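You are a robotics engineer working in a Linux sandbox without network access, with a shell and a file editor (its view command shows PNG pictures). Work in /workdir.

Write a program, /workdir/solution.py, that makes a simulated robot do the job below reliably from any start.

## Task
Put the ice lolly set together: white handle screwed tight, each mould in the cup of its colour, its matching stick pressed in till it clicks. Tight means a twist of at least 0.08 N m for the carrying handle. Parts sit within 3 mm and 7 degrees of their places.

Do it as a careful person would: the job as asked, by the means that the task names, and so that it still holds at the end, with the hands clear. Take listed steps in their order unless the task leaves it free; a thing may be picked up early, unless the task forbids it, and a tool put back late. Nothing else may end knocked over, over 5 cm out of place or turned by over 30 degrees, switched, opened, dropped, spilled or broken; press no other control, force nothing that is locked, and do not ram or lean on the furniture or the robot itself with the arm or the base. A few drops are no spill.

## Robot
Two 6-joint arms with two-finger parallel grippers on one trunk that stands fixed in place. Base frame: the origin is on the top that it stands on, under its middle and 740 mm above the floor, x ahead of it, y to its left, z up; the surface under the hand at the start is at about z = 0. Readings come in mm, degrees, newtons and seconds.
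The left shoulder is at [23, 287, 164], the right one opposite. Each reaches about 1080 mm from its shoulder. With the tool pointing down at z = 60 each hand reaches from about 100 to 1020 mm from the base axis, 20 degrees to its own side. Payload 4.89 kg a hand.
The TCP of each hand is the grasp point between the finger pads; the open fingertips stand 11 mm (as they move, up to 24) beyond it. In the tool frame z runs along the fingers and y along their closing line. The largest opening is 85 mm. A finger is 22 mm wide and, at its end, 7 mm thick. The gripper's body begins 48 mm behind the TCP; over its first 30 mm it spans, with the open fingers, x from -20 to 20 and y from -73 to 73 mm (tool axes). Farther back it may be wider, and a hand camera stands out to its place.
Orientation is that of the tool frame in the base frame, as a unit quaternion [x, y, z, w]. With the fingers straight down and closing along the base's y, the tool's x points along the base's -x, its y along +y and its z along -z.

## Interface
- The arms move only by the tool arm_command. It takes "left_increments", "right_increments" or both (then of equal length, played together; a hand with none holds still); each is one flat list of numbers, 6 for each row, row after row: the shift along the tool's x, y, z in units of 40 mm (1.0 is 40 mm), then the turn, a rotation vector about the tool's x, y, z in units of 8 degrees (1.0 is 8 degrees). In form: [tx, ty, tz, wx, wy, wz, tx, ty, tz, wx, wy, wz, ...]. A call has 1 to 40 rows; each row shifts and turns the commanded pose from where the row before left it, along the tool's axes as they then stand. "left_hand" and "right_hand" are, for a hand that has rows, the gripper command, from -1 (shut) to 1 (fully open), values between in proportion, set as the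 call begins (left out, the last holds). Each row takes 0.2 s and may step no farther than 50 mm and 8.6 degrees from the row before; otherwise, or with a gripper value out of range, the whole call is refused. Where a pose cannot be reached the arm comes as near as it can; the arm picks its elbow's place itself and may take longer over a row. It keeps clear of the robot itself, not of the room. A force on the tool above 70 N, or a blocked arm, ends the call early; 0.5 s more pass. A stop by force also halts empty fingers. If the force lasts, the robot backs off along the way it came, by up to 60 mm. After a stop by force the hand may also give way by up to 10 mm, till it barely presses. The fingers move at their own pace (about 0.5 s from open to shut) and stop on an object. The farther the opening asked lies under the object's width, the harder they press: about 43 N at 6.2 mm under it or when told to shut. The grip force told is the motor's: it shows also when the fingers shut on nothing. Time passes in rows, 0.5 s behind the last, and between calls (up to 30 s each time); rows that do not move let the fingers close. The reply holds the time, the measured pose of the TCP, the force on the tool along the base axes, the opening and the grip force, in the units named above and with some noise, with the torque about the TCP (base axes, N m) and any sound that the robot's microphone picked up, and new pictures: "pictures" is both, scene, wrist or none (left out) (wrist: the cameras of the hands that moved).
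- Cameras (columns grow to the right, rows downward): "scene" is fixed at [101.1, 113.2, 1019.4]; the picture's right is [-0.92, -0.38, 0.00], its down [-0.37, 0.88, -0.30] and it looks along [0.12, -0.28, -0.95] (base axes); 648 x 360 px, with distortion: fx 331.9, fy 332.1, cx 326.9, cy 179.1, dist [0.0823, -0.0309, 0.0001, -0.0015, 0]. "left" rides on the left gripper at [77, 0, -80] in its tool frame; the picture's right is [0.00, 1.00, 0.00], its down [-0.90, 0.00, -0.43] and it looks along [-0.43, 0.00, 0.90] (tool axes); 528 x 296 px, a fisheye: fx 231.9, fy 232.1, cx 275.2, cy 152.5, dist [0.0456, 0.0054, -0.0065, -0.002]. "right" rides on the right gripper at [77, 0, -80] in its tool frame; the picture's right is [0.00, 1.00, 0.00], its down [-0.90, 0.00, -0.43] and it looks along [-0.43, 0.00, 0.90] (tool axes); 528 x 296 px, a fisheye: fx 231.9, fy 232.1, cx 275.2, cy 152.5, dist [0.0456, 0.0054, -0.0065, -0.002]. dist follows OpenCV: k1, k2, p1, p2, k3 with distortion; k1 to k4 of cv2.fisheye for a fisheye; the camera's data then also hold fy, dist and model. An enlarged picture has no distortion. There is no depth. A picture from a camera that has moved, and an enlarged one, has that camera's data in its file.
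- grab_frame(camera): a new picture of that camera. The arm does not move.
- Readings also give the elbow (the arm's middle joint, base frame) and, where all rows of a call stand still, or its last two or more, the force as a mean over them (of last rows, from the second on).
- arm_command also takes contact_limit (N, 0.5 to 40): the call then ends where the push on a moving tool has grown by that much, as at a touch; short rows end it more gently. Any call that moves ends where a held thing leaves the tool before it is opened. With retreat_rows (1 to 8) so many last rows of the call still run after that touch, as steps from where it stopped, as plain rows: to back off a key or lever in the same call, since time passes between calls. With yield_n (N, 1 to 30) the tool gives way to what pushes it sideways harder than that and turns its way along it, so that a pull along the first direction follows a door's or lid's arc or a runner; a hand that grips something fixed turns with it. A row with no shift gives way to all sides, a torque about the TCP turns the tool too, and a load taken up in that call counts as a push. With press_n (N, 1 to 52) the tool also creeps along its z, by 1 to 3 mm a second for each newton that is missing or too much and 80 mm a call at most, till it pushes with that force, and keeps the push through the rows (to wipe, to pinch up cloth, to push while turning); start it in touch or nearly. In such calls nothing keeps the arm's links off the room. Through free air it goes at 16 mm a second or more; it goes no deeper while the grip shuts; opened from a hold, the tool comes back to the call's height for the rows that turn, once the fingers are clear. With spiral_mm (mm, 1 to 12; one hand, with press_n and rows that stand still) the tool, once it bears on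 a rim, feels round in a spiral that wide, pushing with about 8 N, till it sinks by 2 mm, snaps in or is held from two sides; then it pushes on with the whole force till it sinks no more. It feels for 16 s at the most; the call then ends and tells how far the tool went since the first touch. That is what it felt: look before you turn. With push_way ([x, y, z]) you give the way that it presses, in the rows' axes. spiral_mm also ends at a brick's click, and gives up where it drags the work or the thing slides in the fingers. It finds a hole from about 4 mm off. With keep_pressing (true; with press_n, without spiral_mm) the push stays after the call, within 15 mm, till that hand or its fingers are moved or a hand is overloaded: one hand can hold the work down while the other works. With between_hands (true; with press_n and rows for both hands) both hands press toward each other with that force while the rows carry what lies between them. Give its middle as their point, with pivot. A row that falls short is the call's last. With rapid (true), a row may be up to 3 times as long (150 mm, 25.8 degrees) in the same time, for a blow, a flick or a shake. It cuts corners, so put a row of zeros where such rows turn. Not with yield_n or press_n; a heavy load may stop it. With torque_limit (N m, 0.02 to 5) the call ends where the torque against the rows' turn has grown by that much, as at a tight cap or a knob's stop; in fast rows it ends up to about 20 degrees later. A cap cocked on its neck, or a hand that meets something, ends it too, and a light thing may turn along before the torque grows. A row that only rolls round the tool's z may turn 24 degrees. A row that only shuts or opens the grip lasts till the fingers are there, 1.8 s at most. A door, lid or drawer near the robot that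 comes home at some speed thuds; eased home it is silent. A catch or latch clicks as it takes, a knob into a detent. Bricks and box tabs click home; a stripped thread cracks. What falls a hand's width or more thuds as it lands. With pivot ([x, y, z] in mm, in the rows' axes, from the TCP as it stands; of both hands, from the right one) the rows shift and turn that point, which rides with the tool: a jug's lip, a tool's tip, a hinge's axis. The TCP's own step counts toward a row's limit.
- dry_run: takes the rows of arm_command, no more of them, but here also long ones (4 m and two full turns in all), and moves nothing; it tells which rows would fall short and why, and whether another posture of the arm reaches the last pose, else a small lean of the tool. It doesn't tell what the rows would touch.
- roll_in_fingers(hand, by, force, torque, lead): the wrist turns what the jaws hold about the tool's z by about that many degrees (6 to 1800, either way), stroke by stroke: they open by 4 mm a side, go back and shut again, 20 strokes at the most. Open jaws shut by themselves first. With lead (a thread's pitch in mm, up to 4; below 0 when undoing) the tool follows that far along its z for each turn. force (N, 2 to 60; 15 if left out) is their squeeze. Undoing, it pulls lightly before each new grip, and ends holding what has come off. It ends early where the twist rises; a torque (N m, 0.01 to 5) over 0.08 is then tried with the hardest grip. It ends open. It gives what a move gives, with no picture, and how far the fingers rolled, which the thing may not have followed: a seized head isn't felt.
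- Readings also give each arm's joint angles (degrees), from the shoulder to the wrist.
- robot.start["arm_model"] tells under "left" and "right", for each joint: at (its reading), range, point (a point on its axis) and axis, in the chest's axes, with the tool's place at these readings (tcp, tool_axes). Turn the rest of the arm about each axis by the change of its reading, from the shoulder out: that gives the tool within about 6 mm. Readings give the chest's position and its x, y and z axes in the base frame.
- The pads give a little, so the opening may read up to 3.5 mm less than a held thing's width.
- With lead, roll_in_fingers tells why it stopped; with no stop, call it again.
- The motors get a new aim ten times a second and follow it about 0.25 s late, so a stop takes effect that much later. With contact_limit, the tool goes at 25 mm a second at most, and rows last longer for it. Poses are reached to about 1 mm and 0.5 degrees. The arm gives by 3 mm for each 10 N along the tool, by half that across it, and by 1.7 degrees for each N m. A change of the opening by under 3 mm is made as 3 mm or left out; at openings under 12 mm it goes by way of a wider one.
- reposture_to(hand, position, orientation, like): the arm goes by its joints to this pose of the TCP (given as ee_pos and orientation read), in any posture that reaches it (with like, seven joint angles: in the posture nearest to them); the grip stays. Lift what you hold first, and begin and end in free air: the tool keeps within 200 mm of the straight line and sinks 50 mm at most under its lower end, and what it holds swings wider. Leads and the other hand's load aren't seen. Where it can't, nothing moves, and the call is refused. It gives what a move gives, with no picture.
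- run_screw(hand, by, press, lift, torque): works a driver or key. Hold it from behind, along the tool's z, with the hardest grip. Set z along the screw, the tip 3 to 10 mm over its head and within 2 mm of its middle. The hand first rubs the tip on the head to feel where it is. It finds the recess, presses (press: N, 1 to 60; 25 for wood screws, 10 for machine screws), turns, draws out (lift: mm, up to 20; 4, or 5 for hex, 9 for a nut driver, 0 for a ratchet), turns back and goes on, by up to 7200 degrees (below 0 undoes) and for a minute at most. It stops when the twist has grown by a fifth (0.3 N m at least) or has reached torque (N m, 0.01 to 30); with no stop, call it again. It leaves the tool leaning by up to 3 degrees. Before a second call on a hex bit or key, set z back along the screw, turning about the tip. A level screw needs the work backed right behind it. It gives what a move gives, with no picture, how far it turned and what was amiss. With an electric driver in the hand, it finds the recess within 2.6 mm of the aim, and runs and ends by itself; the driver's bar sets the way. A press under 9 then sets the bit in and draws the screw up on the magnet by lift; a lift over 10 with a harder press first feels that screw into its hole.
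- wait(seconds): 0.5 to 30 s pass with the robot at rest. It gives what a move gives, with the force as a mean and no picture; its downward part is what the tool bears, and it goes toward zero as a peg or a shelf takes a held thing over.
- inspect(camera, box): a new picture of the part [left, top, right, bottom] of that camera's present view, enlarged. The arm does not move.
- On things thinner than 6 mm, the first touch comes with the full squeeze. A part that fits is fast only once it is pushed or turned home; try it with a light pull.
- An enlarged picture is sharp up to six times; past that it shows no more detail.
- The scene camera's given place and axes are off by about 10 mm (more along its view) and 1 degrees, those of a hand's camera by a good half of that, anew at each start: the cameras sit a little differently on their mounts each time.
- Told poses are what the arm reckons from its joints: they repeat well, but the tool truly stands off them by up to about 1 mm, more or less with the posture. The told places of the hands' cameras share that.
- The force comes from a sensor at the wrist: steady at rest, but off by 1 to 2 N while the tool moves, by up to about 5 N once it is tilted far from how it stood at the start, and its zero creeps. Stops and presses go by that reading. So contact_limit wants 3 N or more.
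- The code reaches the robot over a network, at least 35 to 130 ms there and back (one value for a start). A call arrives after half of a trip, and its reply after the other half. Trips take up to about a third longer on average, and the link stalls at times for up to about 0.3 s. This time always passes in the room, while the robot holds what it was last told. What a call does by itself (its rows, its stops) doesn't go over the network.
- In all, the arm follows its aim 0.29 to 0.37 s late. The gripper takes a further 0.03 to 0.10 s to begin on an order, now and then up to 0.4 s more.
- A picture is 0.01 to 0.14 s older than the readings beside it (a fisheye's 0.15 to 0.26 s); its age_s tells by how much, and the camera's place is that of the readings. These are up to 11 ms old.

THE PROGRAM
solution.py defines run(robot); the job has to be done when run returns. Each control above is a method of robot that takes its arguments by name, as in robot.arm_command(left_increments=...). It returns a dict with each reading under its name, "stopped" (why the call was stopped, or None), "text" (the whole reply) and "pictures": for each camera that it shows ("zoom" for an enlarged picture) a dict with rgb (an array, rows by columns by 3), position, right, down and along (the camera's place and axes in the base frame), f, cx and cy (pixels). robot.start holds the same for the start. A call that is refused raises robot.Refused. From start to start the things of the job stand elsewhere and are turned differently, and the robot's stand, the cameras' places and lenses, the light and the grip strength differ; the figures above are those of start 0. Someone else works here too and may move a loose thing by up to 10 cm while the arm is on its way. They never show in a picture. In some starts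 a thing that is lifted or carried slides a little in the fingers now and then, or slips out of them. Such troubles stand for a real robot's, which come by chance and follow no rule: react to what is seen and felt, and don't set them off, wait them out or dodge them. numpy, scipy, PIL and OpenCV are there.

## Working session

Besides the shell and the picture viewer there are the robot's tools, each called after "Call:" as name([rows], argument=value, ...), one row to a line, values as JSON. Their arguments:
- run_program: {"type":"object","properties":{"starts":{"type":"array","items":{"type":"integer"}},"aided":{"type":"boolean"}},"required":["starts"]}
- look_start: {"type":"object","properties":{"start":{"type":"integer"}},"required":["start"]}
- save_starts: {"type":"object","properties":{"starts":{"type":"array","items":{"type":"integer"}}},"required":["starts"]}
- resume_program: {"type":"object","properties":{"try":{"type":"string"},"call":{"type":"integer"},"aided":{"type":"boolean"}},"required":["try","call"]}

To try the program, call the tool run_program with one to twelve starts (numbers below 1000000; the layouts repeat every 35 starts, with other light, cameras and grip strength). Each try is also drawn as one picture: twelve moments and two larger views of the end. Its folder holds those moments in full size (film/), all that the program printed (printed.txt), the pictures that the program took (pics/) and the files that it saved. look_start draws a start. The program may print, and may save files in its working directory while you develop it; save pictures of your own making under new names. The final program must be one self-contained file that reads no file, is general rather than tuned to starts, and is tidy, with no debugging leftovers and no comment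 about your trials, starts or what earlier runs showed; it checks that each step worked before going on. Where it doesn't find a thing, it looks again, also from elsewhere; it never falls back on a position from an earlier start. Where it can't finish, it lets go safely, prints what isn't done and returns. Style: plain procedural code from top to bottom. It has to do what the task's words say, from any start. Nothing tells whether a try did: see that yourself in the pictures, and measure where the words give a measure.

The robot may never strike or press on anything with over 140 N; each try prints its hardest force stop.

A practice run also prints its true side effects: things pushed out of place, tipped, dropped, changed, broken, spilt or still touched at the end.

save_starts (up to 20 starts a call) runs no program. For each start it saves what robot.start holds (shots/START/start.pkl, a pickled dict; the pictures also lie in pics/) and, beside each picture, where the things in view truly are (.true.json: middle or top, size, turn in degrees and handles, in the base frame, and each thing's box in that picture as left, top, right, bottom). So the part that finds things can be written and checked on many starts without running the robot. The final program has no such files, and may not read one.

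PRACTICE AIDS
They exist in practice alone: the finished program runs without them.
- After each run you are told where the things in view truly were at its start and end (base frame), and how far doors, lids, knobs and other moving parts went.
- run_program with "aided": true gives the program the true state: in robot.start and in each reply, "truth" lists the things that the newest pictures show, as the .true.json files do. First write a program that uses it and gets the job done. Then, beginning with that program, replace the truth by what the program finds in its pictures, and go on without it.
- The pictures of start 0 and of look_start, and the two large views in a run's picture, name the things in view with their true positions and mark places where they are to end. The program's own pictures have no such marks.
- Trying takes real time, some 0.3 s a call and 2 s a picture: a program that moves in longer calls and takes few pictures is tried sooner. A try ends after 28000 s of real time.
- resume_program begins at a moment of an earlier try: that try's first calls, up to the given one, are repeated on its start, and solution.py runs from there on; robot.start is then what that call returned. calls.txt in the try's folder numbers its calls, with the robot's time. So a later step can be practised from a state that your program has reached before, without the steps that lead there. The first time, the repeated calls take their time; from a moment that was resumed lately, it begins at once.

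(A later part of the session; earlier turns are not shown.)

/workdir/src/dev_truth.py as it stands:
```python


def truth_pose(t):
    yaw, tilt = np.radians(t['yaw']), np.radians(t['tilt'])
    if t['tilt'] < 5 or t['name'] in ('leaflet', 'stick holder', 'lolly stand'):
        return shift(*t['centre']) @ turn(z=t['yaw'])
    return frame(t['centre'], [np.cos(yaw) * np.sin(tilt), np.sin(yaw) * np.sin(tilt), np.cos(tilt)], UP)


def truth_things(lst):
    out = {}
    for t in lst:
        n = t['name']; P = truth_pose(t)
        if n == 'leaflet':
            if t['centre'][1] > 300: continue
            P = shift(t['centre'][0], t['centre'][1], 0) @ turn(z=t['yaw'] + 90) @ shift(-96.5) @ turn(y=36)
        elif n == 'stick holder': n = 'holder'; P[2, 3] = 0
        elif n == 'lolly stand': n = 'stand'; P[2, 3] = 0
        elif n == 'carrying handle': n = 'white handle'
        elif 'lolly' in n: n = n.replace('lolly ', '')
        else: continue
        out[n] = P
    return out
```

```bash
cd /workdir && cat build.sh && wc -l src/*.py && cat src/a_motion.py
```

```text
#!/bin/bash
# build.sh [dev]
cd /workdir
cat src/a_motion.py src/b_camera.py src/b_fit.py src/b_find.py src/c_survey.py src/c_grasp.py src/d_handle.py > solution.py
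if [ "$1" = dev ]; then cat src/dev_truth.py src/dev_log.py >> solution.py; fi
python3 -m pyflakes solution.py 2>/dev/null; python3 -c "import ast;ast.parse(open('solution.py').read())"; wc -l solution.py
  365 src/a_motion.py
   80 src/b_camera.py
  131 src/b_find.py
  145 src/b_fit.py
  110 src/c_grasp.py
   79 src/c_survey.py
  335 src/d_handle.py
   35 src/dev_log.py
   23 src/dev_truth.py
   61 src/exp1.py
   22 src/exp2.py
   25 src/exp3.py
 1411 total
"""Puts the ice lolly set together: the handle first, then the moulds, then the sticks.

Everything is found with the hand cameras, by fitting the outlines of simple solids to
colour masks.  A part that lies on the table is picked up by one hand and passed to the
other, which takes it by its top end and sets it in from above.

Lengths are in mm, angles in degrees, poses are 4 x 4 matrices in the base frame.  A part's
own z axis points up when it is in its place, and its origin is its middle.
"""
import cv2
import numpy as np
from scipy import ndimage
from scipy.spatial.transform import Rotation

HANDS = ("left", "right")
OTHER = {"left": "right", "right": "left"}
SIDE = {"left": 1.0, "right": -1.0}
COLOURS = ("yellow", "green", "orange", "pink", "blue", "purple")   # in the order of the cups round the stand
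PARTS = ["white handle"] + [f"{colour} {part}" for part in ("mould", "stick") for colour in COLOURS]
UP = np.array([0.0, 0.0, 1.0])

# Solids, as slices (z0, z1, radius at z0, radius at z1, half size x, half size y, x, y):
# a rectangle with a round border, so a box, a cylinder or a cone.
SHAPES = {
    "mould": [(-41, 41, 15, 18.2, 0, 0, 0, 0)],
    "stick": [(-46, -1, 0.4, 0.4, 4.8, 1.6, 0, 0), (-1, 5, 12.5, 15.5, 0, 0, 0, 0),
              (5, 9, 21.8, 21.8, 0, 0, 0, 0), (9, 45.5, 2.3, 2.3, 6.5, 3.5, 0, 0)],
    "handle": [(-60, -56, 17, 17, 0, 0, 0, 0), (-56, -42, 17, 7, 0, 0, 0, 0), (-42, 29.5, 7, 7, 0, 0, 0, 0),
               (29.5, 37, 9.7, 14.8, 0, 0, 0, 0), (37, 53, 14.8, 14.8, 0, 0, 0, 0), (53, 60, 14.8, 9.6, 0, 0, 0, 0)],
    "stand": [(3, 7.5, 88, 88, 0, 0, 0, 0), (0, 27, 80, 80, 0, 0, 0, 0), (26, 38, 4, 4, 0, 0, 0, 0)],
    "holder": [(56, 61.5, 0, 0, 66, 104, 0, 0), (0, 56, 0, 0, 66, 3, 0, 101), (0, 56, 0, 0, 66, 3, 0, -101)],
    "leaflet": [(0, 328, 0, 0, 4, 210, 4, 0)],
    "room": [(0, 100, 48, 48, 0, 0, 0, 0), (100, 1000, 32, 32, 0, 0, -15, 0),       # the robot's camera post
             (0, 270, 0, 0, 150, 300, 610, 660), (0, 150, 0, 0, 250, 300, 450, 730)],  # the next work place
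    "walls": [(0, 1500, 0, 0, 100, 1500, 100, 0), (0, 1500, 0, 0, 1500, 100, 0, -100)],
}

CUP = (7.5, 26, 19.4, 19.7)
CUP_CIRCLE = 60
SEAT_HEIGHT = {"handle": 86, "mould": 49, "stick": 85}   # of a part's middle, when it is in its place
RING = np.array([(np.cos(t), np.sin(t)) for t in np.radians(np.arange(4.5, 360, 9))])

now = {}      # the latest readings
cameras = {}  # each hand camera's lens, its told and its true place on the hand, and its colour gains
arms = {}     # each arm's joint axes, limits and collision spheres
things = {}   # name -> pose of all that stands or lies in the room
held = {}     # hand -> (name, the part's pose in the tool frame)
done = set()  # the parts that are in their places


class Failed(Exception):
    """A step did not work."""


# ---------------------------------------------------------------- geometry

def unit(v):
    return v / np.linalg.norm(v, axis=-1, keepdims=True)


def shift(x=0.0, y=0.0, z=0.0):
    pose = np.eye(4)
    pose[:3, 3] = x, y, z
    return pose


def turn(x=0.0, y=0.0, z=0.0):
    pose = np.eye(4)
    pose[:3, :3] = cv2.Rodrigues(np.radians([x, y, z]))[0]
    return pose


def frame(origin, z_axis, x_hint):
    """The pose at origin with that z axis, and with its x axis as near to x_hint as can be."""
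    z = unit(np.array(z_axis, float))
    y = unit(np.cross(z, x_hint))
    pose = np.eye(4)
    pose[:3] = np.column_stack([np.cross(y, z), y, z, origin])
    return pose


def apply(pose, points):
    return points @ np.swapaxes(pose[..., :3, :3], -1, -2) + pose[..., None, :3, 3]


def inv(pose):
    return np.linalg.inv(pose)


def angle(a, b):
    return np.degrees(np.arccos(np.clip(np.dot(unit(a), unit(b)), -1, 1)))


def step_between(a, b):
    """Shift and rotation vector that lead from pose a to pose b, in the axes of a."""
    relative = inv(a) @ b
    return relative[:3, 3], Rotation.from_matrix(relative[:3, :3]).as_rotvec(degrees=True)


def line(a, b, step=30.0, turn_step=7.0):
    """Evenly spaced poses from a (left out) to b."""
    move, spin = step_between(a, b)
    count = int(max(1, np.ceil(np.linalg.norm(move) / step), np.ceil(np.linalg.norm(spin) / turn_step)))
    return [a @ shift(*move * i / count) @ turn(*spin * i / count) for i in range(1, count + 1)]


def kind(name):
    return name.split()[-1]


# ---------------------------------------------------------------- the arms' model

def load_arms(start):
    chest = np.eye(4)
    chest[:3] = np.column_stack([*start["chest axes"], start["chest position"]])
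    moving = [0, 1, 3, 4, 5, 6]
    for hand in HANDS:
        model = start["arm_model"][hand]
        points = apply(chest, np.array(model["point"], float)[moving])
        axes = unit(np.array(model["axis"], float)[moving] @ chest[:3, :3].T)
        base, shoulder, elbow, wrist1, wrist2, flange = points
        out = unit(shoulder - base)
        tool = chest @ frame(model["tcp"], model["tool_axes"][2], model["tool_axes"][0])
        wrist3 = flange - 100 * tool[:3, 2]
        upper = elbow + out * np.dot(shoulder - elbow, out)
        links = [(0, base - 130 * UP, base + 10 * UP, 66), (1, base, shoulder + 20 * out, 64),
                 (2, shoulder, upper, 50), (2, upper + 12 * out, elbow, 62), (3, elbow, wrist1, 44),
                 (3, wrist1 - 15 * out, wrist2, 46), (4, wrist2, wrist3, 46),
                 (5, wrist2 + 0.8 * (wrist2 - wrist3) * 0.3, wrist2, 46), (5, wrist3 - 20 * tool[:3, 2], flange, 44)]
        spheres = [(link, *(a + (b - a) * t), radius) for link, a, b, radius in links
                   for t in np.linspace(0, 1, int(np.linalg.norm(b - a) / 45) + 2)]
        arms[hand] = {"points": points, "axes": axes, "at": np.array(model["at"], float)[moving], "tool": tool,
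                      "range": np.array(model["range"], float)[moving], "spheres": np.array(spheres)}


def link_poses(hand, q):
    """How each link has moved from the model's posture, for joint angles q (..., 6)."""
    arm = arms[hand]
    pose = np.broadcast_to(np.eye(4), q.shape[:-1] + (4, 4))
    poses = [pose]
    for i in range(6):
        spin = np.radians(q[..., i] - arm["at"][i])[..., None, None]
        cross = np.cross(np.eye(3), arm["axes"][i])
        joint = np.zeros(pose.shape)
        joint[..., :3, :3] = np.eye(3) + np.sin(spin) * cross + (1 - np.cos(spin)) * (cross @ cross)
        joint[..., :3, 3] = arm["points"][i] - joint[..., :3, :3] @ arm["points"][i]
        joint[..., 3, 3] = 1
        pose = pose @ joint
        poses.append(pose)
    return np.stack(poses, axis=-3)


def tool_at(hand, q):
    return link_poses(hand, q)[..., 6, :, :] @ arms[hand]["tool"]


def solve(hand, goals, seed=None):
    """Joint angles (elbow up) for tool poses (n, 4, 4), and which of them are well within the limits."""
    arm = arms[hand]
    goals = np.asarray(goals)
    if seed is None:
        reach = goals[:, :3, 3] - 242 * goals[:, :3, 2] - arm["points"][0]
        bearing = -SIDE[hand] * np.arctan2(reach[:, 1], reach[:, 0])
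        offset = np.arcsin(133 / np.maximum(np.hypot(reach[:, 0], reach[:, 1]), 140))
        q = np.tile([0.0, 5.0, 95.0, 100.0, 90.0, 0.0], (len(goals), 1))
        q[:, 0] = np.degrees(bearing - offset)
        start = tool_at(hand, q)
        roll = np.arctan2(np.sum(goals[:, :3, 0] * start[:, :3, 1], -1), np.sum(goals[:, :3, 0] * start[:, :3, 0], -1))
        q[:, 5] = np.degrees(roll) * np.sign(np.dot(arm["axes"][5], arm["tool"][:3, 2]))
    else:
        q = np.array(np.broadcast_to(seed, (len(goals), 6)))
    for _ in range(30):
        links = link_poses(hand, q)
        tool = links[:, 6] @ arm["tool"]
        spin = Rotation.from_matrix(goals[:, :3, :3] @ np.swapaxes(tool[:, :3, :3], 1, 2)).as_rotvec()
        error = np.hstack([goals[:, :3, 3] - tool[:, :3, 3], 300 * spin])
        if np.abs(error).max() < 0.02:
            break
        axes = np.einsum("njab,jb->nja", links[:, :6, :3, :3], arm["axes"])
        points = np.einsum("njab,jb->nja", links[:, :6, :3, :3], arm["points"]) + links[:, :6, :3, 3]
        jacobian = np.concatenate([np.cross(axes, tool[:, None, :3, 3] - points), 300 * axes], axis=2)
        change = np.linalg.solve(jacobian @ np.swapaxes(jacobian, 1, 2) + 25 * np.eye(6), jacobian @ error[..., None])
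        change = np.degrees(change[..., 0])
        q = q + change / np.maximum(1, np.abs(change).max(axis=1, keepdims=True) / 15)
    if seed is None:
        q[:, 5] = (q[:, 5] + 180) % 360 - 180
    good = (np.abs(error).max(axis=1) < 0.5) & np.all((q > arm["range"][:, 0] + 4) & (q < arm["range"][:, 1] - 4), axis=1)
    return q, good & (q[:, 2] > 18) & (q[:, 4] > 20) & (q[:, 4] < 160)


def tool_pose(hand):
    pose = shift(*now[hand + "_ee_pos"])
    pose[:3, :3] = Rotation.from_quat(now[hand + "_orientation"]).as_matrix()
    return pose


def joints(hand):
    return solve(hand, [tool_pose(hand)], np.delete(now[hand + "_joint angles"], 2))[0][0]


# ---------------------------------------------------------------- clearance

def tip_depth(width):
    """How far the fingertips stand beyond the TCP at that opening."""
    return np.sqrt(57 ** 2 - (width / 2 - 7.7) ** 2) - 33


def hand_spheres(width):
    """Spheres (x, y, z, radius) in the tool frame that fill the gripper and its camera."""
    tip, half = tip_depth(width), width / 2
    spheres = [(80, 0, -98, 23), (52, 0, -115, 12), (-43, 0, -103, 27), (0, 0, -125, 40), (0, 0, -160, 40)]
    for side in (1, -1):
        spheres += [(x, side * (half + 3.5), tip - 3.5, 3.7) for x in (-7.7, 0, 7.7)]
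        spheres += [(0, side * 12, -68, 23), (0, side * 22, -90, 23)]
        knuckle, heel = np.array([half + 24, tip - 51]), np.array([58, -57 - 0.33 * width])
        for x in (-1, 1):
            spheres += [(5 * x, side * (half + 6.5), tip - back, 6.8) for back in (11, 21, 31)]
            spheres += [(7 * x, side * (half + 9), tip - 45, 10)]
            spheres += [(6 * x, side * y, z, 10.5) for y, z in np.linspace(knuckle, heel, 4)]
    return np.array(spheres, float)


def part_spheres(name):
    spheres = []
    for z0, z1, r0, r1, a, b, _, _ in SHAPES[kind(name)]:
        radius = max(r0, r1) + max(a, b)
        if z1 - z0 < radius:
            around = np.radians(np.arange(0, 360, 30))
            spheres += [((radius - 4) * np.cos(t), (radius - 4) * np.sin(t), (z0 + z1) / 2, 4.5) for t in around]
        else:
            spheres += [(0, 0, z, radius) for z in np.linspace(z0 + radius / 2, z1 - radius / 2, 5)]
    return np.array(spheres, float)


def distance_to(name, pose, points):
    """Signed distance of points from a thing's solid."""
    local = apply(inv(pose), points)
    nearest = np.full(points.shape[:-1], np.inf)
    for z0, z1, r0, r1, a, b, x, y in SHAPES[kind(name)]:
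        dx, dy = np.abs(local[..., 0] - x) - a, np.abs(local[..., 1] - y) - b
        radius = np.interp(local[..., 2], [z0, z1], [r0, r1])
        across = np.hypot(np.maximum(dx, 0), np.maximum(dy, 0)) + np.minimum(np.maximum(dx, dy), 0) - radius
        along = np.maximum(z0 - local[..., 2], local[..., 2] - z1)
        outside = np.hypot(np.maximum(across, 0), np.maximum(along, 0))
        nearest = np.minimum(nearest, outside + np.minimum(np.maximum(across, along), 0))
    return nearest


def robot_spheres(hand, q, width, load=None):
    """Centres (n, m, 3), radii and link numbers of an arm's spheres; the hand is link 6, its load link 7."""
    arm = arms[hand]
    links = link_poses(hand, q)
    tool = links[:, 6] @ arm["tool"]
    numbers = arm["spheres"][:, 0].astype(int)
    centres = apply(links[:, numbers], arm["spheres"][:, None, 1:4])[:, :, 0]
    groups = [(centres, arm["spheres"][:, 4], numbers)]
    gripper = hand_spheres(width)
    groups.append((apply(tool, gripper[:, :3]), gripper[:, 3], np.full(len(gripper), 6)))
    if load:
        part = part_spheres(load[0])
        groups.append((apply(tool @ load[1], part[:, :3]), part[:, 3], np.full(len(part), 7)))
    return tuple(np.concatenate(column, axis=-2 if i == 0 else 0) for i, column in enumerate(zip(*groups)))


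def gap_between(centres, radii, other_centres, other_radii):
    square = (np.sum(centres ** 2, -1)[..., None] + np.sum(other_centres ** 2, -1)[..., None, :]
              - 2 * centres @ np.swapaxes(other_centres, -1, -2))
    return (np.sqrt(np.maximum(square, 0)) - radii[:, None] - other_radii).min(axis=(-1, -2))


def clearance(hand, q, width, load=None, ignore=(), other_q=None):
    """The least gap, for each posture (n, 6), to the table, the things and the robot, with the other arm where it
    is or at other_q.  The fingers and the load may come close to the table."""
    centres, radii, link = robot_spheres(hand, q, width, load)
    free = link >= 2
    points, sizes = centres[:, free], radii[free]
    gap = ((points[..., 2] - sizes) * np.where((link[free] == 7) | (sizes < 7), 6, 1)).min(axis=1)
    for name, pose in things.items():
        if name not in ignore:
            gap = np.minimum(gap, (distance_to(name, pose, points) - sizes).min(axis=1))
    gap = np.minimum(gap, gap_between(centres[:, link >= 5], radii[link >= 5], centres[:, link <= 2], radii[link <= 2]))
    gap = np.minimum(gap, gap_between(centres[:, link >= 6], radii[link >= 6], centres[:, link == 3], radii[link == 3]))
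    other = OTHER[hand]
    other_q = joints(other) if other_q is None else other_q
    theirs, their_radii, _ = robot_spheres(other, other_q[None], now[other + "_width"], held.get(other))
    return np.minimum(gap, gap_between(points, sizes, theirs[0], their_radii))


# ---------------------------------------------------------------- moving

def follow(robot, hand, poses, rest=1, **options):
    """Leads the tool through the poses, a row each, and lets it settle.  Returns why it stopped, or None."""
    rows, last = [], tool_pose(hand)
    for pose in poses:
        move, spin = step_between(last, pose)
        rows.append([*move / 40, *spin / 8])
        last = pose
    rows += [[0.0] * 6] * rest
    for first in range(0, len(rows), 40):
        flat = [float(value) for row in rows[first:first + 40] for value in row]
        now.update(robot.arm_command(**{hand + "_increments": flat}, **options))
        if now["stopped"]:
            break
    return now["stopped"]


def slide(robot, hand, goal, step=25.0, **options):
    """Moves the tool in a straight line."""
    return follow(robot, hand, line(tool_pose(hand), goal, step), **options)


def set_opening(robot, hand, width):
    follow(robot, hand, [], rest=3, **{hand + "_hand": float(np.clip(width / 42.5 - 1, -1, 1))})
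    return now[hand + "_width"]


def between(hand, a, b, step):
    """Postures from a (left out) to b, so close that the tool steps by at most that much, and by 7 degrees."""
    fine = a + (b - a) * np.linspace(0, 1, 61)[:, None]
    tool = tool_at(hand, fine)
    moves = np.linalg.norm(np.diff(tool[:, :3, 3], axis=0), axis=1) / step
    cosines = (np.einsum("nab,nab->n", tool[1:, :3, :3], tool[:-1, :3, :3]) - 1) / 2
    spins = np.degrees(np.arccos(np.clip(cosines, -1, 1))) / 7
    length = np.r_[0, np.cumsum(np.maximum(moves, spins) + 1e-9)]
    marks = np.linspace(0, length[-1], int(length[-1]) + 2)[1:]
    return a + (b - a) * np.interp(marks, length, np.linspace(0, 1, 61))[:, None]


def plan_route(hand, goal):
    """Postures to pass on a clear way to the goal posture, or None."""
    start, width, load = joints(hand), now[hand + "_width"], held.get(hand)
    ends = clearance(hand, np.array([start, goal]), width, load)

    def is_clear(route):
        q = np.vstack([between(hand, a, b, 15.0) for a, b in zip([start] + route, route)])
        way = tool_at(hand, q)[:, :3, 3]
        from_ends = [np.linalg.norm(way - tool_at(hand, end)[:3, 3], axis=1) for end in (start, goal)]
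        wanted = np.minimum(25, np.minimum(ends[0] - 2 + 0.1 * from_ends[0], ends[1] - 2 + 0.1 * from_ends[1]))
        return np.all(clearance(hand, q, width, load) >= wanted)

    def raised(q, height):
        pose = tool_at(hand, q)
        above, good = solve(hand, [shift(z=height - pose[2, 3]) @ pose], q)
        return [above[0]] if good[0] and height > pose[2, 3] + 10 else []

    routes = [[goal]] + [raised(start, height) + raised(goal, height) + [goal] for height in (190, 240, 300, 380)]
    spread = np.random.default_rng(0).normal(size=(40, 6)) * [20, 15, 15, 15, 15, 0]
    for via in (start + goal) / 2 + [0, -10, -10, -10, 0, 0] + spread:
        if 25 < via[2] < 155 and 25 < via[4] < 155:
            routes.append(raised(start, 240) + [via] + raised(goal, 240) + [goal])
    return next((route for route in routes if is_clear(route)), None)


def travel(robot, hand, goal, rest=1):
    """Takes the hand to a pose on a way that is clear of everything known."""
    q, good = solve(hand, [goal])
    route = plan_route(hand, q[0]) if good[0] else None
    if route is None:
        raise Failed(f"no clear way for the {hand} hand")
    step = 35.0 if hand in held else 45.0
    way = np.vstack([between(hand, a, b, step) for a, b in zip([joints(hand)] + route, route)])
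    stopped = follow(robot, hand, tool_at(hand, way), rest)
    move, spin = step_between(tool_pose(hand), goal)
    if stopped or np.linalg.norm(move) > 5 or np.linalg.norm(spin) > 3:
        raise Failed(f"the {hand} hand did not arrive ({stopped})")
```

```bash
cd /workdir && cat src/b_camera.py src/b_fit.py
```

```text
# ---------------------------------------------------------------- pictures

# Hue, how far it may be off, least and greatest saturation, least brightness.
TINTS = {"yellow": (58, 17, 0.42, 2, 0.12), "green": (112, 24, 0.34, 2, 0.06), "orange": (20, 17, 0.55, 2, 0.1),
         "pink": (333, 32, 0.22, 2, 0.1), "blue": (215, 18, 0.42, 2, 0.08), "purple": (265, 28, 0.28, 2, 0.08),
         "white": (0, 999, -1, 0.13, 0.35), "wood": (34, 10, 0.22, 0.56, 0.2), "table": (162, 28, 0.11, 0.38, 0.08)}
TABLE_RGB = np.array([0.76, 1.0, 0.94])


def camera_pose(view):
    return view["told"] @ cameras[view["hand"]]["mount"]


def project(view, points):
    """The pixels that show points of the base frame."""
    local = apply(inv(camera_pose(view)), points)
    off_axis = np.maximum(np.hypot(local[..., 0], local[..., 1]), 1e-9)
    if view["dist"] is None:
        spread = off_axis / np.maximum(local[..., 2], 1.0)
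    else:
        theta = np.minimum(np.arctan2(off_axis, local[..., 2]), 1.4)
        spread = theta * np.polyval([*view["dist"][::-1], 1], theta ** 2)
    return local[..., :2] * (spread / off_axis)[..., None] * view["focal"] + view["centre"]


def make_view(hand, data):
    return {"hand": hand, "rgb": data["rgb"], "told": frame(data["position"], data["along"], data["right"]),
            "dist": data.get("dist"), "focal": np.array([data["f"], data.get("fy", data["f"])]),
            "centre": np.array([data["cx"], data["cy"]])}


def load_cameras(start):
    for hand in HANDS:
        view = make_view(hand, start["pictures"][hand])
        cameras[hand] = {"lens": view, "on tool": inv(tool_pose(hand)) @ view["told"], "mount": np.eye(4), "gains": np.ones(3)}


def wide_view(robot, hand):
    return make_view(hand, robot.grab_frame(camera=hand)["pictures"][hand])


def close_view(robot, hand, points):
    """An enlarged picture that holds the points."""
    lens = cameras[hand]["lens"]
    pixels = project({**lens, "told": tool_pose(hand) @ cameras[hand]["on tool"]}, points)
    size = np.array(lens["rgb"].shape[1::-1])
    middle = np.clip((pixels.min(axis=0) + pixels.max(axis=0)) / 2, 30, size - 30)
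    half = np.ptp(pixels, axis=0).max() / 2 + 12
    box = [*np.maximum(middle - half, 0), *np.minimum(middle + half, size)]
    return make_view(hand, robot.inspect(camera=hand, box=[int(side) for side in box])["pictures"]["zoom"])


def balance_colours(hand, views):
    """Takes out a camera's colour cast, by the colour of the table."""
    rgb = np.vstack([cv2.blur(view["rgb"], (3, 3)) for view in views])
    hue, saturation, value = cv2.split(cv2.cvtColor(rgb.astype(np.float32) / 255, cv2.COLOR_RGB2HSV))
    table = np.median(rgb[(np.abs(hue - 160) < 40) & (np.abs(saturation - 0.3) < 0.2) & (value > 0.15)], axis=0)
    cameras[hand]["gains"] = TABLE_RGB * table[1] / table


def tint(view, colour):
    """How surely each pixel has a colour, from -1 to 1."""
    if "hsv" not in view:
        rgb = np.where(view["rgb"] > 250, 1, view["rgb"] * cameras[view["hand"]]["gains"] / 255).astype(np.float32)
        view["smooth"] = cv2.GaussianBlur(rgb, (0, 0), 0.5 if view["dist"] else 1.0)
        view["hsv"] = cv2.split(cv2.cvtColor(view["smooth"], cv2.COLOR_RGB2HSV))
    if colour not in view:
        hue, saturation, value = view["hsv"]
        middle, half, palest, deepest, darkest = TINTS[colour]
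        margins = [(half - np.abs((hue - middle + 180) % 360 - 180)) / 12, (saturation - palest) / 0.12,
                   (deepest - saturation) / 0.1, (value - darkest) / 0.08]
        view[colour] = np.clip(np.min(margins, axis=0), -1, 1)
    return view[colour]


def read_at(image, pixels):
    """The image's values at the pixels (rows, columns, 2); NaN outside of it."""
    return cv2.remap(image, pixels.astype(np.float32), None, cv2.INTER_LINEAR, borderValue=(np.nan,) * 4)


# ---------------------------------------------------------------- fitting outlines

ON_TABLE = (20, 20, 0.001, 0.001, 0.001, 20)
ANYWHERE = (20, 20, 20, 20, 20, 20)


def cup_place(colour):
    """Where that colour's cup stands on the stand; the white handle's place is the middle."""
    if colour not in COLOURS:
        return np.zeros(2)
    return CUP_CIRCLE * turn(z=60 * COLOURS.index(colour))[:2, 0]


def place(name):
    """The pose in which a part is to end."""
    return things["stand"] @ shift(*cup_place(name.split()[0]), SEAT_HEIGHT[kind(name)])


def pieces(name):
    """What shows of a thing: (colour, slices) for each of its colours.  The stand shows with the parts that it has."""
    if name != "stand":
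        return [("wood" if name == "holder" else name.split()[0], SHAPES[kind(name)])]
    slices = {colour: [(*CUP, 0, 0, *cup_place(colour))] for colour in COLOURS[1:]}
    slices["yellow"] = SHAPES["stand"][:1]
    for part in sorted(done):
        colour, rise = part.split()[0], SEAT_HEIGHT[kind(part)]
        slices[colour] = slices.get(colour, []) + [(z0 + rise, z1 + rise, *sizes, *cup_place(colour))
                                                   for z0, z1, *sizes, _, _ in SHAPES[kind(part)]]
    return list(slices.items())


def corners(piece):
    """Points round the two ends of a slice."""
    z0, z1, r0, r1, a, b, x, y = piece
    ring = np.vstack([RING * radius + np.sign(RING) * [a, b] + [x, y] for radius in (r0, r1)])
    return np.column_stack([ring, np.repeat([z0, z1], len(RING))])


def outline(slices, eye):
    """Points on the outline of a solid as it is seen from eye, and the directions that lead out of it there."""
    look = inv(frame(eye, -eye, [0.8, 0.6, 0.001]))
    points, normals, owners, cones = [], [], [], []
    for number, piece in enumerate(slices):
        ring = corners(piece)
        local = apply(look, ring)
        hull = ring[cv2.convexHull((local[:, :2] / local[:, 2:]).astype(np.float32), returnPoints=False)[:, 0]]
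        sides = np.roll(hull, -1, axis=0) - hull
        across = np.cross(sides, unit(hull - eye))
        lengths = np.linalg.norm(across, axis=1) + 1e-9
        ends = np.cumsum(lengths)
        marks = np.arange(1.0, ends[-1], 2.0)
        side = np.searchsorted(ends, marks)
        cones.append(across / lengths[:, None])
        points.append(hull[side] + sides[side] * (1 - (ends[side] - marks) / lengths[side])[:, None])
        normals.append(cones[-1][side])
        owners.append(np.full(len(marks), number))
    points, normals, owners = map(np.concatenate, (points, normals, owners))
    covered = [((points + 0.5 * normals - eye) @ cone.T).max(axis=1) < 0 for cone in cones]
    free = ~np.any(covered, axis=0)
    return points[free], normals[free]


def edges(view, name, pose, reach):
    """Looks across a thing's outline for the edges of its colour.  A row for each point of the outline: the point, the
    way out, how far out the edge is (NaN without one), the size of a pixel there, and whether it is in plain sight."""
    eye = camera_pose(view)[:3, 3]
    found = []
    for colour, slices in pieces(name):
        points, normals = outline(slices, apply(inv(pose), eye[None])[0])
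        points, normals = apply(pose, points), normals @ pose[:3, :3].T
        pixels = project(view, points)
        outward = project(view, points + normals) - pixels
        grain = 1 / np.maximum(np.linalg.norm(outward, axis=1, keepdims=True), 0.01)
        span = reach + 2.5 * grain
        steps = np.linspace(-1, 1, 21) * span
        middles, aside = (steps[:, 1:] + steps[:, :-1]) / 2, span / 20 + 1.2 * grain + 0.2

        def across(image, offsets):
            return read_at(image, pixels[:, None] + offsets[..., None] * outward[:, None])

        inside, outside = across(tint(view, colour), middles - aside), across(tint(view, colour), middles + aside)
        table_inside, table_outside = (across(tint(view, "table"), middles + way) > 0 for way in (-aside, aside))
        shiny_rim = table_outside & ~table_inside & (across(tint(view, colour), middles - aside - 3) > 0)
        glare = shiny_rim | ((across(view["hsv"][2], middles - aside) > 0.96) & (outside < 0))
        change = np.sum(np.diff(across(view["smooth"], steps), axis=1) ** 2, axis=2)
        peak = (change >= np.roll(change, 1, axis=1)) & (change >= np.roll(change, -1, axis=1))
        merit = np.where(peak & ((inside - outside > 0.5) | glare), change * (1 - (middles / span) ** 2) ** 3, 0)
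        best = merit.argmax(axis=1)[:, None]
        around = np.nan_to_num(change) ** 2 * (np.abs(np.arange(20) - best) <= 2) + 1e-20
        offset = np.where(merit.max(axis=1) > 0, np.sum(around * middles, axis=1) / around.sum(axis=1), np.nan)
        plain = table_inside[:, 10] | (inside[:, 10] > 0)
        found.append(np.column_stack([points, normals, offset, grain, plain])[~np.isnan(inside[:, 10])])
    return np.vstack(found)


def equations(found, reach, centre):
    """Weighted linear equations for the small shift and turn (in the axes of centre) that lay an outline on its edges."""
    found = found[np.isfinite(found[:, 6])]
    points, normals = apply(inv(centre), found[:, :3]), found[:, 3:6] @ centre[:3, :3]
    offset, grain = found[:, 6], found[:, 7]
    weight = (1 - np.minimum(np.abs(offset) / (reach + 1.5 * grain), 1) ** 2) / (1 + 3 * grain)
    return np.hstack([normals, np.radians(np.cross(points, normals))]) * weight[:, None], offset * weight


def fit(views, name, pose, freedom, axes=np.eye(4), reaches=(8, 8, 5, 5, 3, 3, 2, 1.5, 1, 1)):
    """Moves a pose till the thing's outline lies on its edges in all views.  freedom says how far (mm, degrees) it may
    be off along and about the axes."""
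    stiffness = np.diag(1 / np.array(freedom, float))
    moved = np.zeros(6)
    for reach in reaches:
        centre = shift(*pose[:3, 3] - axes[:3, 3]) @ axes
        matrix, target = equations(np.vstack([edges(view, name, pose, reach) for view in views]), reach, centre)
        step = np.linalg.lstsq(np.vstack([matrix, stiffness]), np.r_[target, -stiffness @ moved], rcond=None)[0]
        pose = centre @ shift(*step[:3]) @ turn(*step[3:]) @ inv(centre) @ pose
        moved += step
    return pose


def support(views, name, pose):
    """The share of the outline that lies on edges of the right colour; where it seems hidden, it counts for less."""
    found = np.vstack([edges(view, name, pose, 1.0) for view in views])
    hits = np.nan_to_num(1 - np.minimum(np.abs(found[:, 6]) / (1.5 + 1.2 * found[:, 7]), 1) ** 2)
    return hits.sum() / (np.where((hits > 0) | (found[:, 8] > 0), 1, 0.4).sum() + 10)


def calibrate(views):
    """Fits the stand's place and how both cameras truly sit on their hands, together."""
    stiffness = np.diag(1 / np.array([99, 99, 1e-3, 1e-3, 1e-3, 99] + [5, 5, 5, 0.7, 0.7, 0.7] * 2))
    moved = np.zeros(18)
    for reach in (12, 12, 9, 9, 6, 6, 4, 4, 3, 2, 2, 1.5, 1, 1, 1):
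        matrices, targets = [stiffness], [-stiffness @ moved]
        for view in views:
            found = edges(view, "stand", things["stand"], reach)
            by_stand, target = equations(found, reach, things["stand"])
            by_camera = -equations(found, reach, camera_pose(view))[0]
            matrices.append(np.hstack([by_stand] + [by_camera * (hand == view["hand"]) for hand in HANDS]))
            targets.append(target)
        step = np.linalg.lstsq(np.vstack(matrices), np.concatenate(targets), rcond=None)[0]
        moved += step
        stand, *mounts = [shift(*part[:3]) @ turn(*part[3:]) for part in step.reshape(3, 6)]
        things["stand"] = things["stand"] @ stand
        for hand, mount in zip(HANDS, mounts):
            cameras[hand]["mount"] = cameras[hand]["mount"] @ mount
```

```bash
cd /workdir && cat src/b_find.py src/c_survey.py
```

```text
# ---------------------------------------------------------------- finding things

# How a part comes to rest: its axis's tilt and the height of its middle.
RESTS = {"mould": [(0, 41), (88, 16.5), (180, 41)], "stick": [(109, 23.5), (0, 57)], "handle": [(91, 16), (0, 60)]}


def evidence(views, colour, points):
    """From -1 to 1: how well the views agree that the points (rows, columns, 3) lie in a thing of that colour."""
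    total, count = 0, 1
    for view in views:
        if ("votes", colour) not in view:
            view["votes", colour] = np.select([tint(view, colour) > 0, tint(view, "table") > 0], [1, -1], -0.25).astype(np.float32)
        value = np.nan_to_num(read_at(view["votes", colour], project(view, points)))
        total, count = total + value, count + np.abs(value)
    return total / count


def scan(views, pattern, yaws):
    """The pose on the table at which a pattern of (colour, x, y, z, weight) matches best, and how well."""
    step = 3
    x, y = np.meshgrid(np.arange(-30, 690, step), np.arange(-780, 480, step), indexing="ij")
    maps = {(colour, z): cv2.blur(evidence(views, colour, np.dstack([x, y, 0 * x + z])), (3, 3))
            for colour, z in {(row[0], row[3]) for row in pattern}}
    best, pose = -np.inf, None
    for yaw in yaws:
        total = 0
        for colour, dx, dy, z, weight in pattern:
            dx, dy = turn(z=yaw)[:2, :2] @ [dx, dy] / step
            total = total + weight * cv2.warpAffine(maps[colour, z], np.array([[1, 0, -dy], [0, 1, -dx]]), x.shape[::-1])
        if total.max() > best:
            best, pose = total.max(), shift(x.flat[total.argmax()], y.flat[total.argmax()]) @ turn(z=yaw)
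    return pose, best / sum(row[4] > 0 for row in pattern)


def scan_for_stand(views):
    pattern = [(colour, *(cup_place(colour) + 17 * way), 22, 1) for colour in COLOURS[1:] for way in RING[::8]]
    return scan(views, pattern, range(0, 360, 8))[0]


def find_furniture(views):
    """Finds what the arms have to keep clear of: the stick holder, the leaflet and the wall by the table's edge."""
    border = np.sign(RING[::4]) * np.minimum(np.abs(RING[::4]) * 1.5, 1)
    pattern = [("wood", *(way * [66 - 8 * sign, 104 - 8 * sign]), 60, sign) for way in border for sign in (1, -1)]
    holder, match = scan(views, pattern, range(0, 180, 6))
    if match > 0.4:
        things["holder"] = fit(views, "holder", holder, ON_TABLE)
    pattern = [("table", -5 * sign, y, 0, sign) for y in range(-200, 201, 25) for sign in (1, -1)]
    pattern += [("table", 0.73 * z, side * (210 + 6 * sign), z, sign) for z in (10, 30, 50) for side in (1, -1) for sign in (1, -1)]
    leaflet, match = scan(views, pattern, range(-6, 7))
    if match > 0.3:
        things["leaflet"] = leaflet @ turn(y=36)
    pattern = [("table", x, y, 0, np.sign(y)) for x in range(-150, 151, 30) for y in (30, 6, -6, -30)]
    edge, match = scan(views, pattern, [0])
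    if match > 0.3 and edge[1, 3] < -500:
        things["walls"] = shift(things["walls"][0, 3], edge[1, 3])


def blobs(views, colour):
    """The middles of the part-sized patches of a colour that no known thing accounts for, the plainest first."""
    grid = np.stack(np.meshgrid(np.arange(0, 660, 7), np.arange(-640, 470, 7), np.arange(8, 170, 9)), axis=-1)
    volume = np.maximum(evidence(views, colour, grid.reshape(len(grid), -1, 3)), 0).reshape(grid.shape[:3])
    volume *= distance_to("stand", things["stand"], grid) > 4
    volume = ndimage.gaussian_filter(volume ** 2, 1) - ndimage.gaussian_filter(volume ** 2, 4)
    peaks = (volume == ndimage.maximum_filter(volume, 5)) & (volume > 0.03)
    seeds = grid[peaks][np.argsort(-volume[peaks])]
    for name, pose in things.items():
        if name.startswith(colour):
            seeds = seeds[distance_to(name, pose, seeds) > 3]
    return seeds[apply(inv(things["leaflet"]), seeds)[:, 0] < -8][:8]


def lowest(name, pose):
    return apply(pose, np.vstack([corners(piece) for piece in SHAPES[kind(name)]]))[:, 2].min()


def match(views, name, pose, offsets):
    """Shifts a pose by the offset that brings its outline nearest to borders of its colour; gives a score too."""
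    colour, total, count = name.split()[0], 0, 30
    for view in views:
        if ("border", colour) not in view:
            mask = (tint(view, colour) > 0).astype(np.uint8)
            view["border", colour] = sum(cv2.distanceTransform(side, cv2.DIST_L2, 3) for side in (mask, 1 - mask)) - 1
        eye, middle = camera_pose(view)[:3, 3], pose[None, :3, 3]
        points = apply(pose, outline(SHAPES[kind(name)], apply(inv(pose), eye[None])[0])[0][::3])
        pixels = project(view, points) + (project(view, middle + offsets) - project(view, middle))[:, None]
        gaps = read_at(view["border", colour], pixels) * np.linalg.norm(middle - eye) / view["focal"][0]
        total, count = total + np.nansum(1 - np.minimum(gaps / 6, 1), axis=1), count + np.isfinite(gaps).sum(axis=1)
    return np.max(total / count), shift(*offsets[np.argmax(total / count)]) @ pose


def guesses(views, name, seed, attitudes):
    """The likeliest poses of a part round a seed point, for attitudes (tilt, height of the middle or None for any)."""
    cube = np.mgrid[-8:9:4, -8:9:4, -8:9:4].reshape(3, -1).T
    options = []
    for tilt, height in attitudes:
        for yaw in np.linspace(0, 360, 1 + int(23 * np.sin(np.radians(tilt))), endpoint=False):
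            pose = shift(*seed[:2], height or seed[2]) @ turn(z=yaw) @ turn(y=tilt)
            along = np.arange(0, SHAPES[kind(name)][-1][1], 12) * np.array([[1], [-1]])
            offsets = (along.reshape(-1, 1, 1) * pose[:3, 2] + cube).reshape(-1, 3) * [1, 1, height is None]
            options.append(match(views, name, pose, 4 * np.unique(np.round(offsets / 4), axis=0)))
    return sorted(options, key=lambda option: -option[0])[:3]


def settle(views, name, pose):
    """Fits a part's pose; one that is nearly upright at a height where it can rest is set so exactly."""
    pose = fit(views, name, pose, ANYWHERE)
    for tilt, height in RESTS[kind(name)]:
        if tilt == 0 and pose[2, 2] > 0.99 and abs(pose[2, 3] - height) < 5:
            pose = fit(views, name, frame([*pose[:2, 3], height], UP, pose[:3, 0]), ON_TABLE, reaches=(3, 2, 1))
    return pose, support(views, name, pose) * (lowest(name, pose) > -6)


def search(views, name, last_seen):
    """A part's pose, or None: where it was last seen, else resting anywhere on the table, else in any attitude."""
    found, best = (None, 0) if last_seen is None else settle(views, name, last_seen)
    if best > 0.65:
        return found
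    seeds = blobs(views, name.split()[0])
    for attitudes in (RESTS[kind(name)], [(tilt, None) for tilt in range(0, 181, 20)]):
        for seed in seeds:
            for score, rough in guesses(views, name, seed, attitudes):
                pose, share = settle(views, name, rough) if score > 0.3 else (None, 0)
                if share > best:
                    found, best = pose, share
            if best > 0.75:
                break
        if best > 0.6:
            break
    return found if best > 0.42 else None


# ---------------------------------------------------------------- looking round

PARK = {"left": shift(380, 340, 340) @ turn(y=180), "right": shift(400, -320, 340) @ turn(y=180)}
# Camera place, the point it looks at, and the way the fingers point from it.
SURVEY = {"left": [((330, 270, 440), (290, 210, 0), 0), ((400, 90, 400), (330, 20, 0), -90),
                   ((130, 90, 400), (200, 60, 0), 75), ((210, -110, 320), (250, -100, 0), -20)],
          "right": [((350, -330, 440), (320, -300, 0), 0), ((420, -150, 400), (330, -160, 0), 90),
                    ((150, -150, 400), (220, -170, 0), -75), ((230, 10, 320), (260, -10, 0), 20)]}


def park(robot, hand):
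    if np.linalg.norm(tool_pose(hand)[:3, 3] - PARK[hand][:3, 3]) > 10:
        travel(robot, hand, PARK[hand])


def tour(robot, hand, viewpoints, subject=None):
    """Pictures from those of the viewpoints that the camera can get to: wide ones, or close ones of a thing."""
    views = []
    park(robot, OTHER[hand])
    for eye, target, heading in viewpoints:
        goal = frame(eye, np.subtract(target, eye), turn(z=heading)[:3, 1]) @ inv(cameras[hand]["on tool"])
        if rate(hand, [goal], now[hand + "_width"], held.get(hand))[0] > 10:
            travel(robot, hand, goal, rest=2)
            views.append(close_view(robot, hand, extent(subject, things[subject])) if subject else wide_view(robot, hand))
    return views


def extent(name, pose):
    return apply(pose, np.vstack([corners(piece) for piece in SHAPES[kind(name)]]))


def move_stand(pose):
    things["stand"] = pose
    things.update({name: place(name) for name in done})


def first_survey(robot):
    """Finds the furniture and the stand, and tunes both cameras on the stand.  Gives the wide views."""
    views = []
    for hand in HANDS:
        taken = tour(robot, hand, SURVEY[hand])
        balance_colours(hand, taken)
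        views += taken
    things["stand"] = scan_for_stand(views)
    calibrate(views)
    if support(views, "stand", things["stand"]) < 0.5:
        del things["stand"]
        raise Failed("the stand is not to be seen")
    find_furniture(views)
    middle = things["stand"][:3, 3]
    near = {heading: middle + turn(z=heading)[:3, :3] @ [-60, 0, 250] for heading in (-60, 60)}
    close = [view for hand in HANDS[::-1]
             for view in tour(robot, hand, [(eye, middle, heading) for heading, eye in near.items()], "stand")]
    calibrate(views + close)
    return views


def survey(robot):
    """Looks over the whole table, checks the parts that are in place, and finds the others."""
    if "stand" not in things:
        views = first_survey(robot)
    else:
        order = sorted(HANDS, key=lambda hand: -np.linalg.norm(tool_pose(hand)[:3, 3] - PARK[hand][:3, 3]))
        views = [view for hand in order for view in tour(robot, hand, SURVEY[hand])]
        poses = [fit(views, "stand", pose, ON_TABLE) for pose in (things["stand"], scan_for_stand(views))]
        move_stand(max(poses, key=lambda pose: support(views, "stand", pose)))
        find_furniture(views)
    for name in sorted(done, reverse=True):
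        covered = kind(name) == "mould" and name.replace("mould", "stick") in done
        if not covered and support(views, name, fit(views, name, place(name), (1,) * 6, reaches=(3, 2, 1))) < 0.25:
            done.remove(name)
    loose = [name for name in PARTS if name not in done and name not in [load[0] for load in held.values()]]
    last_seen = {name: things.pop(name, None) for name in loose}
    for name in loose:
        pose = search(views, name, last_seen[name])
        if pose is not None:
            things[name] = pose
```

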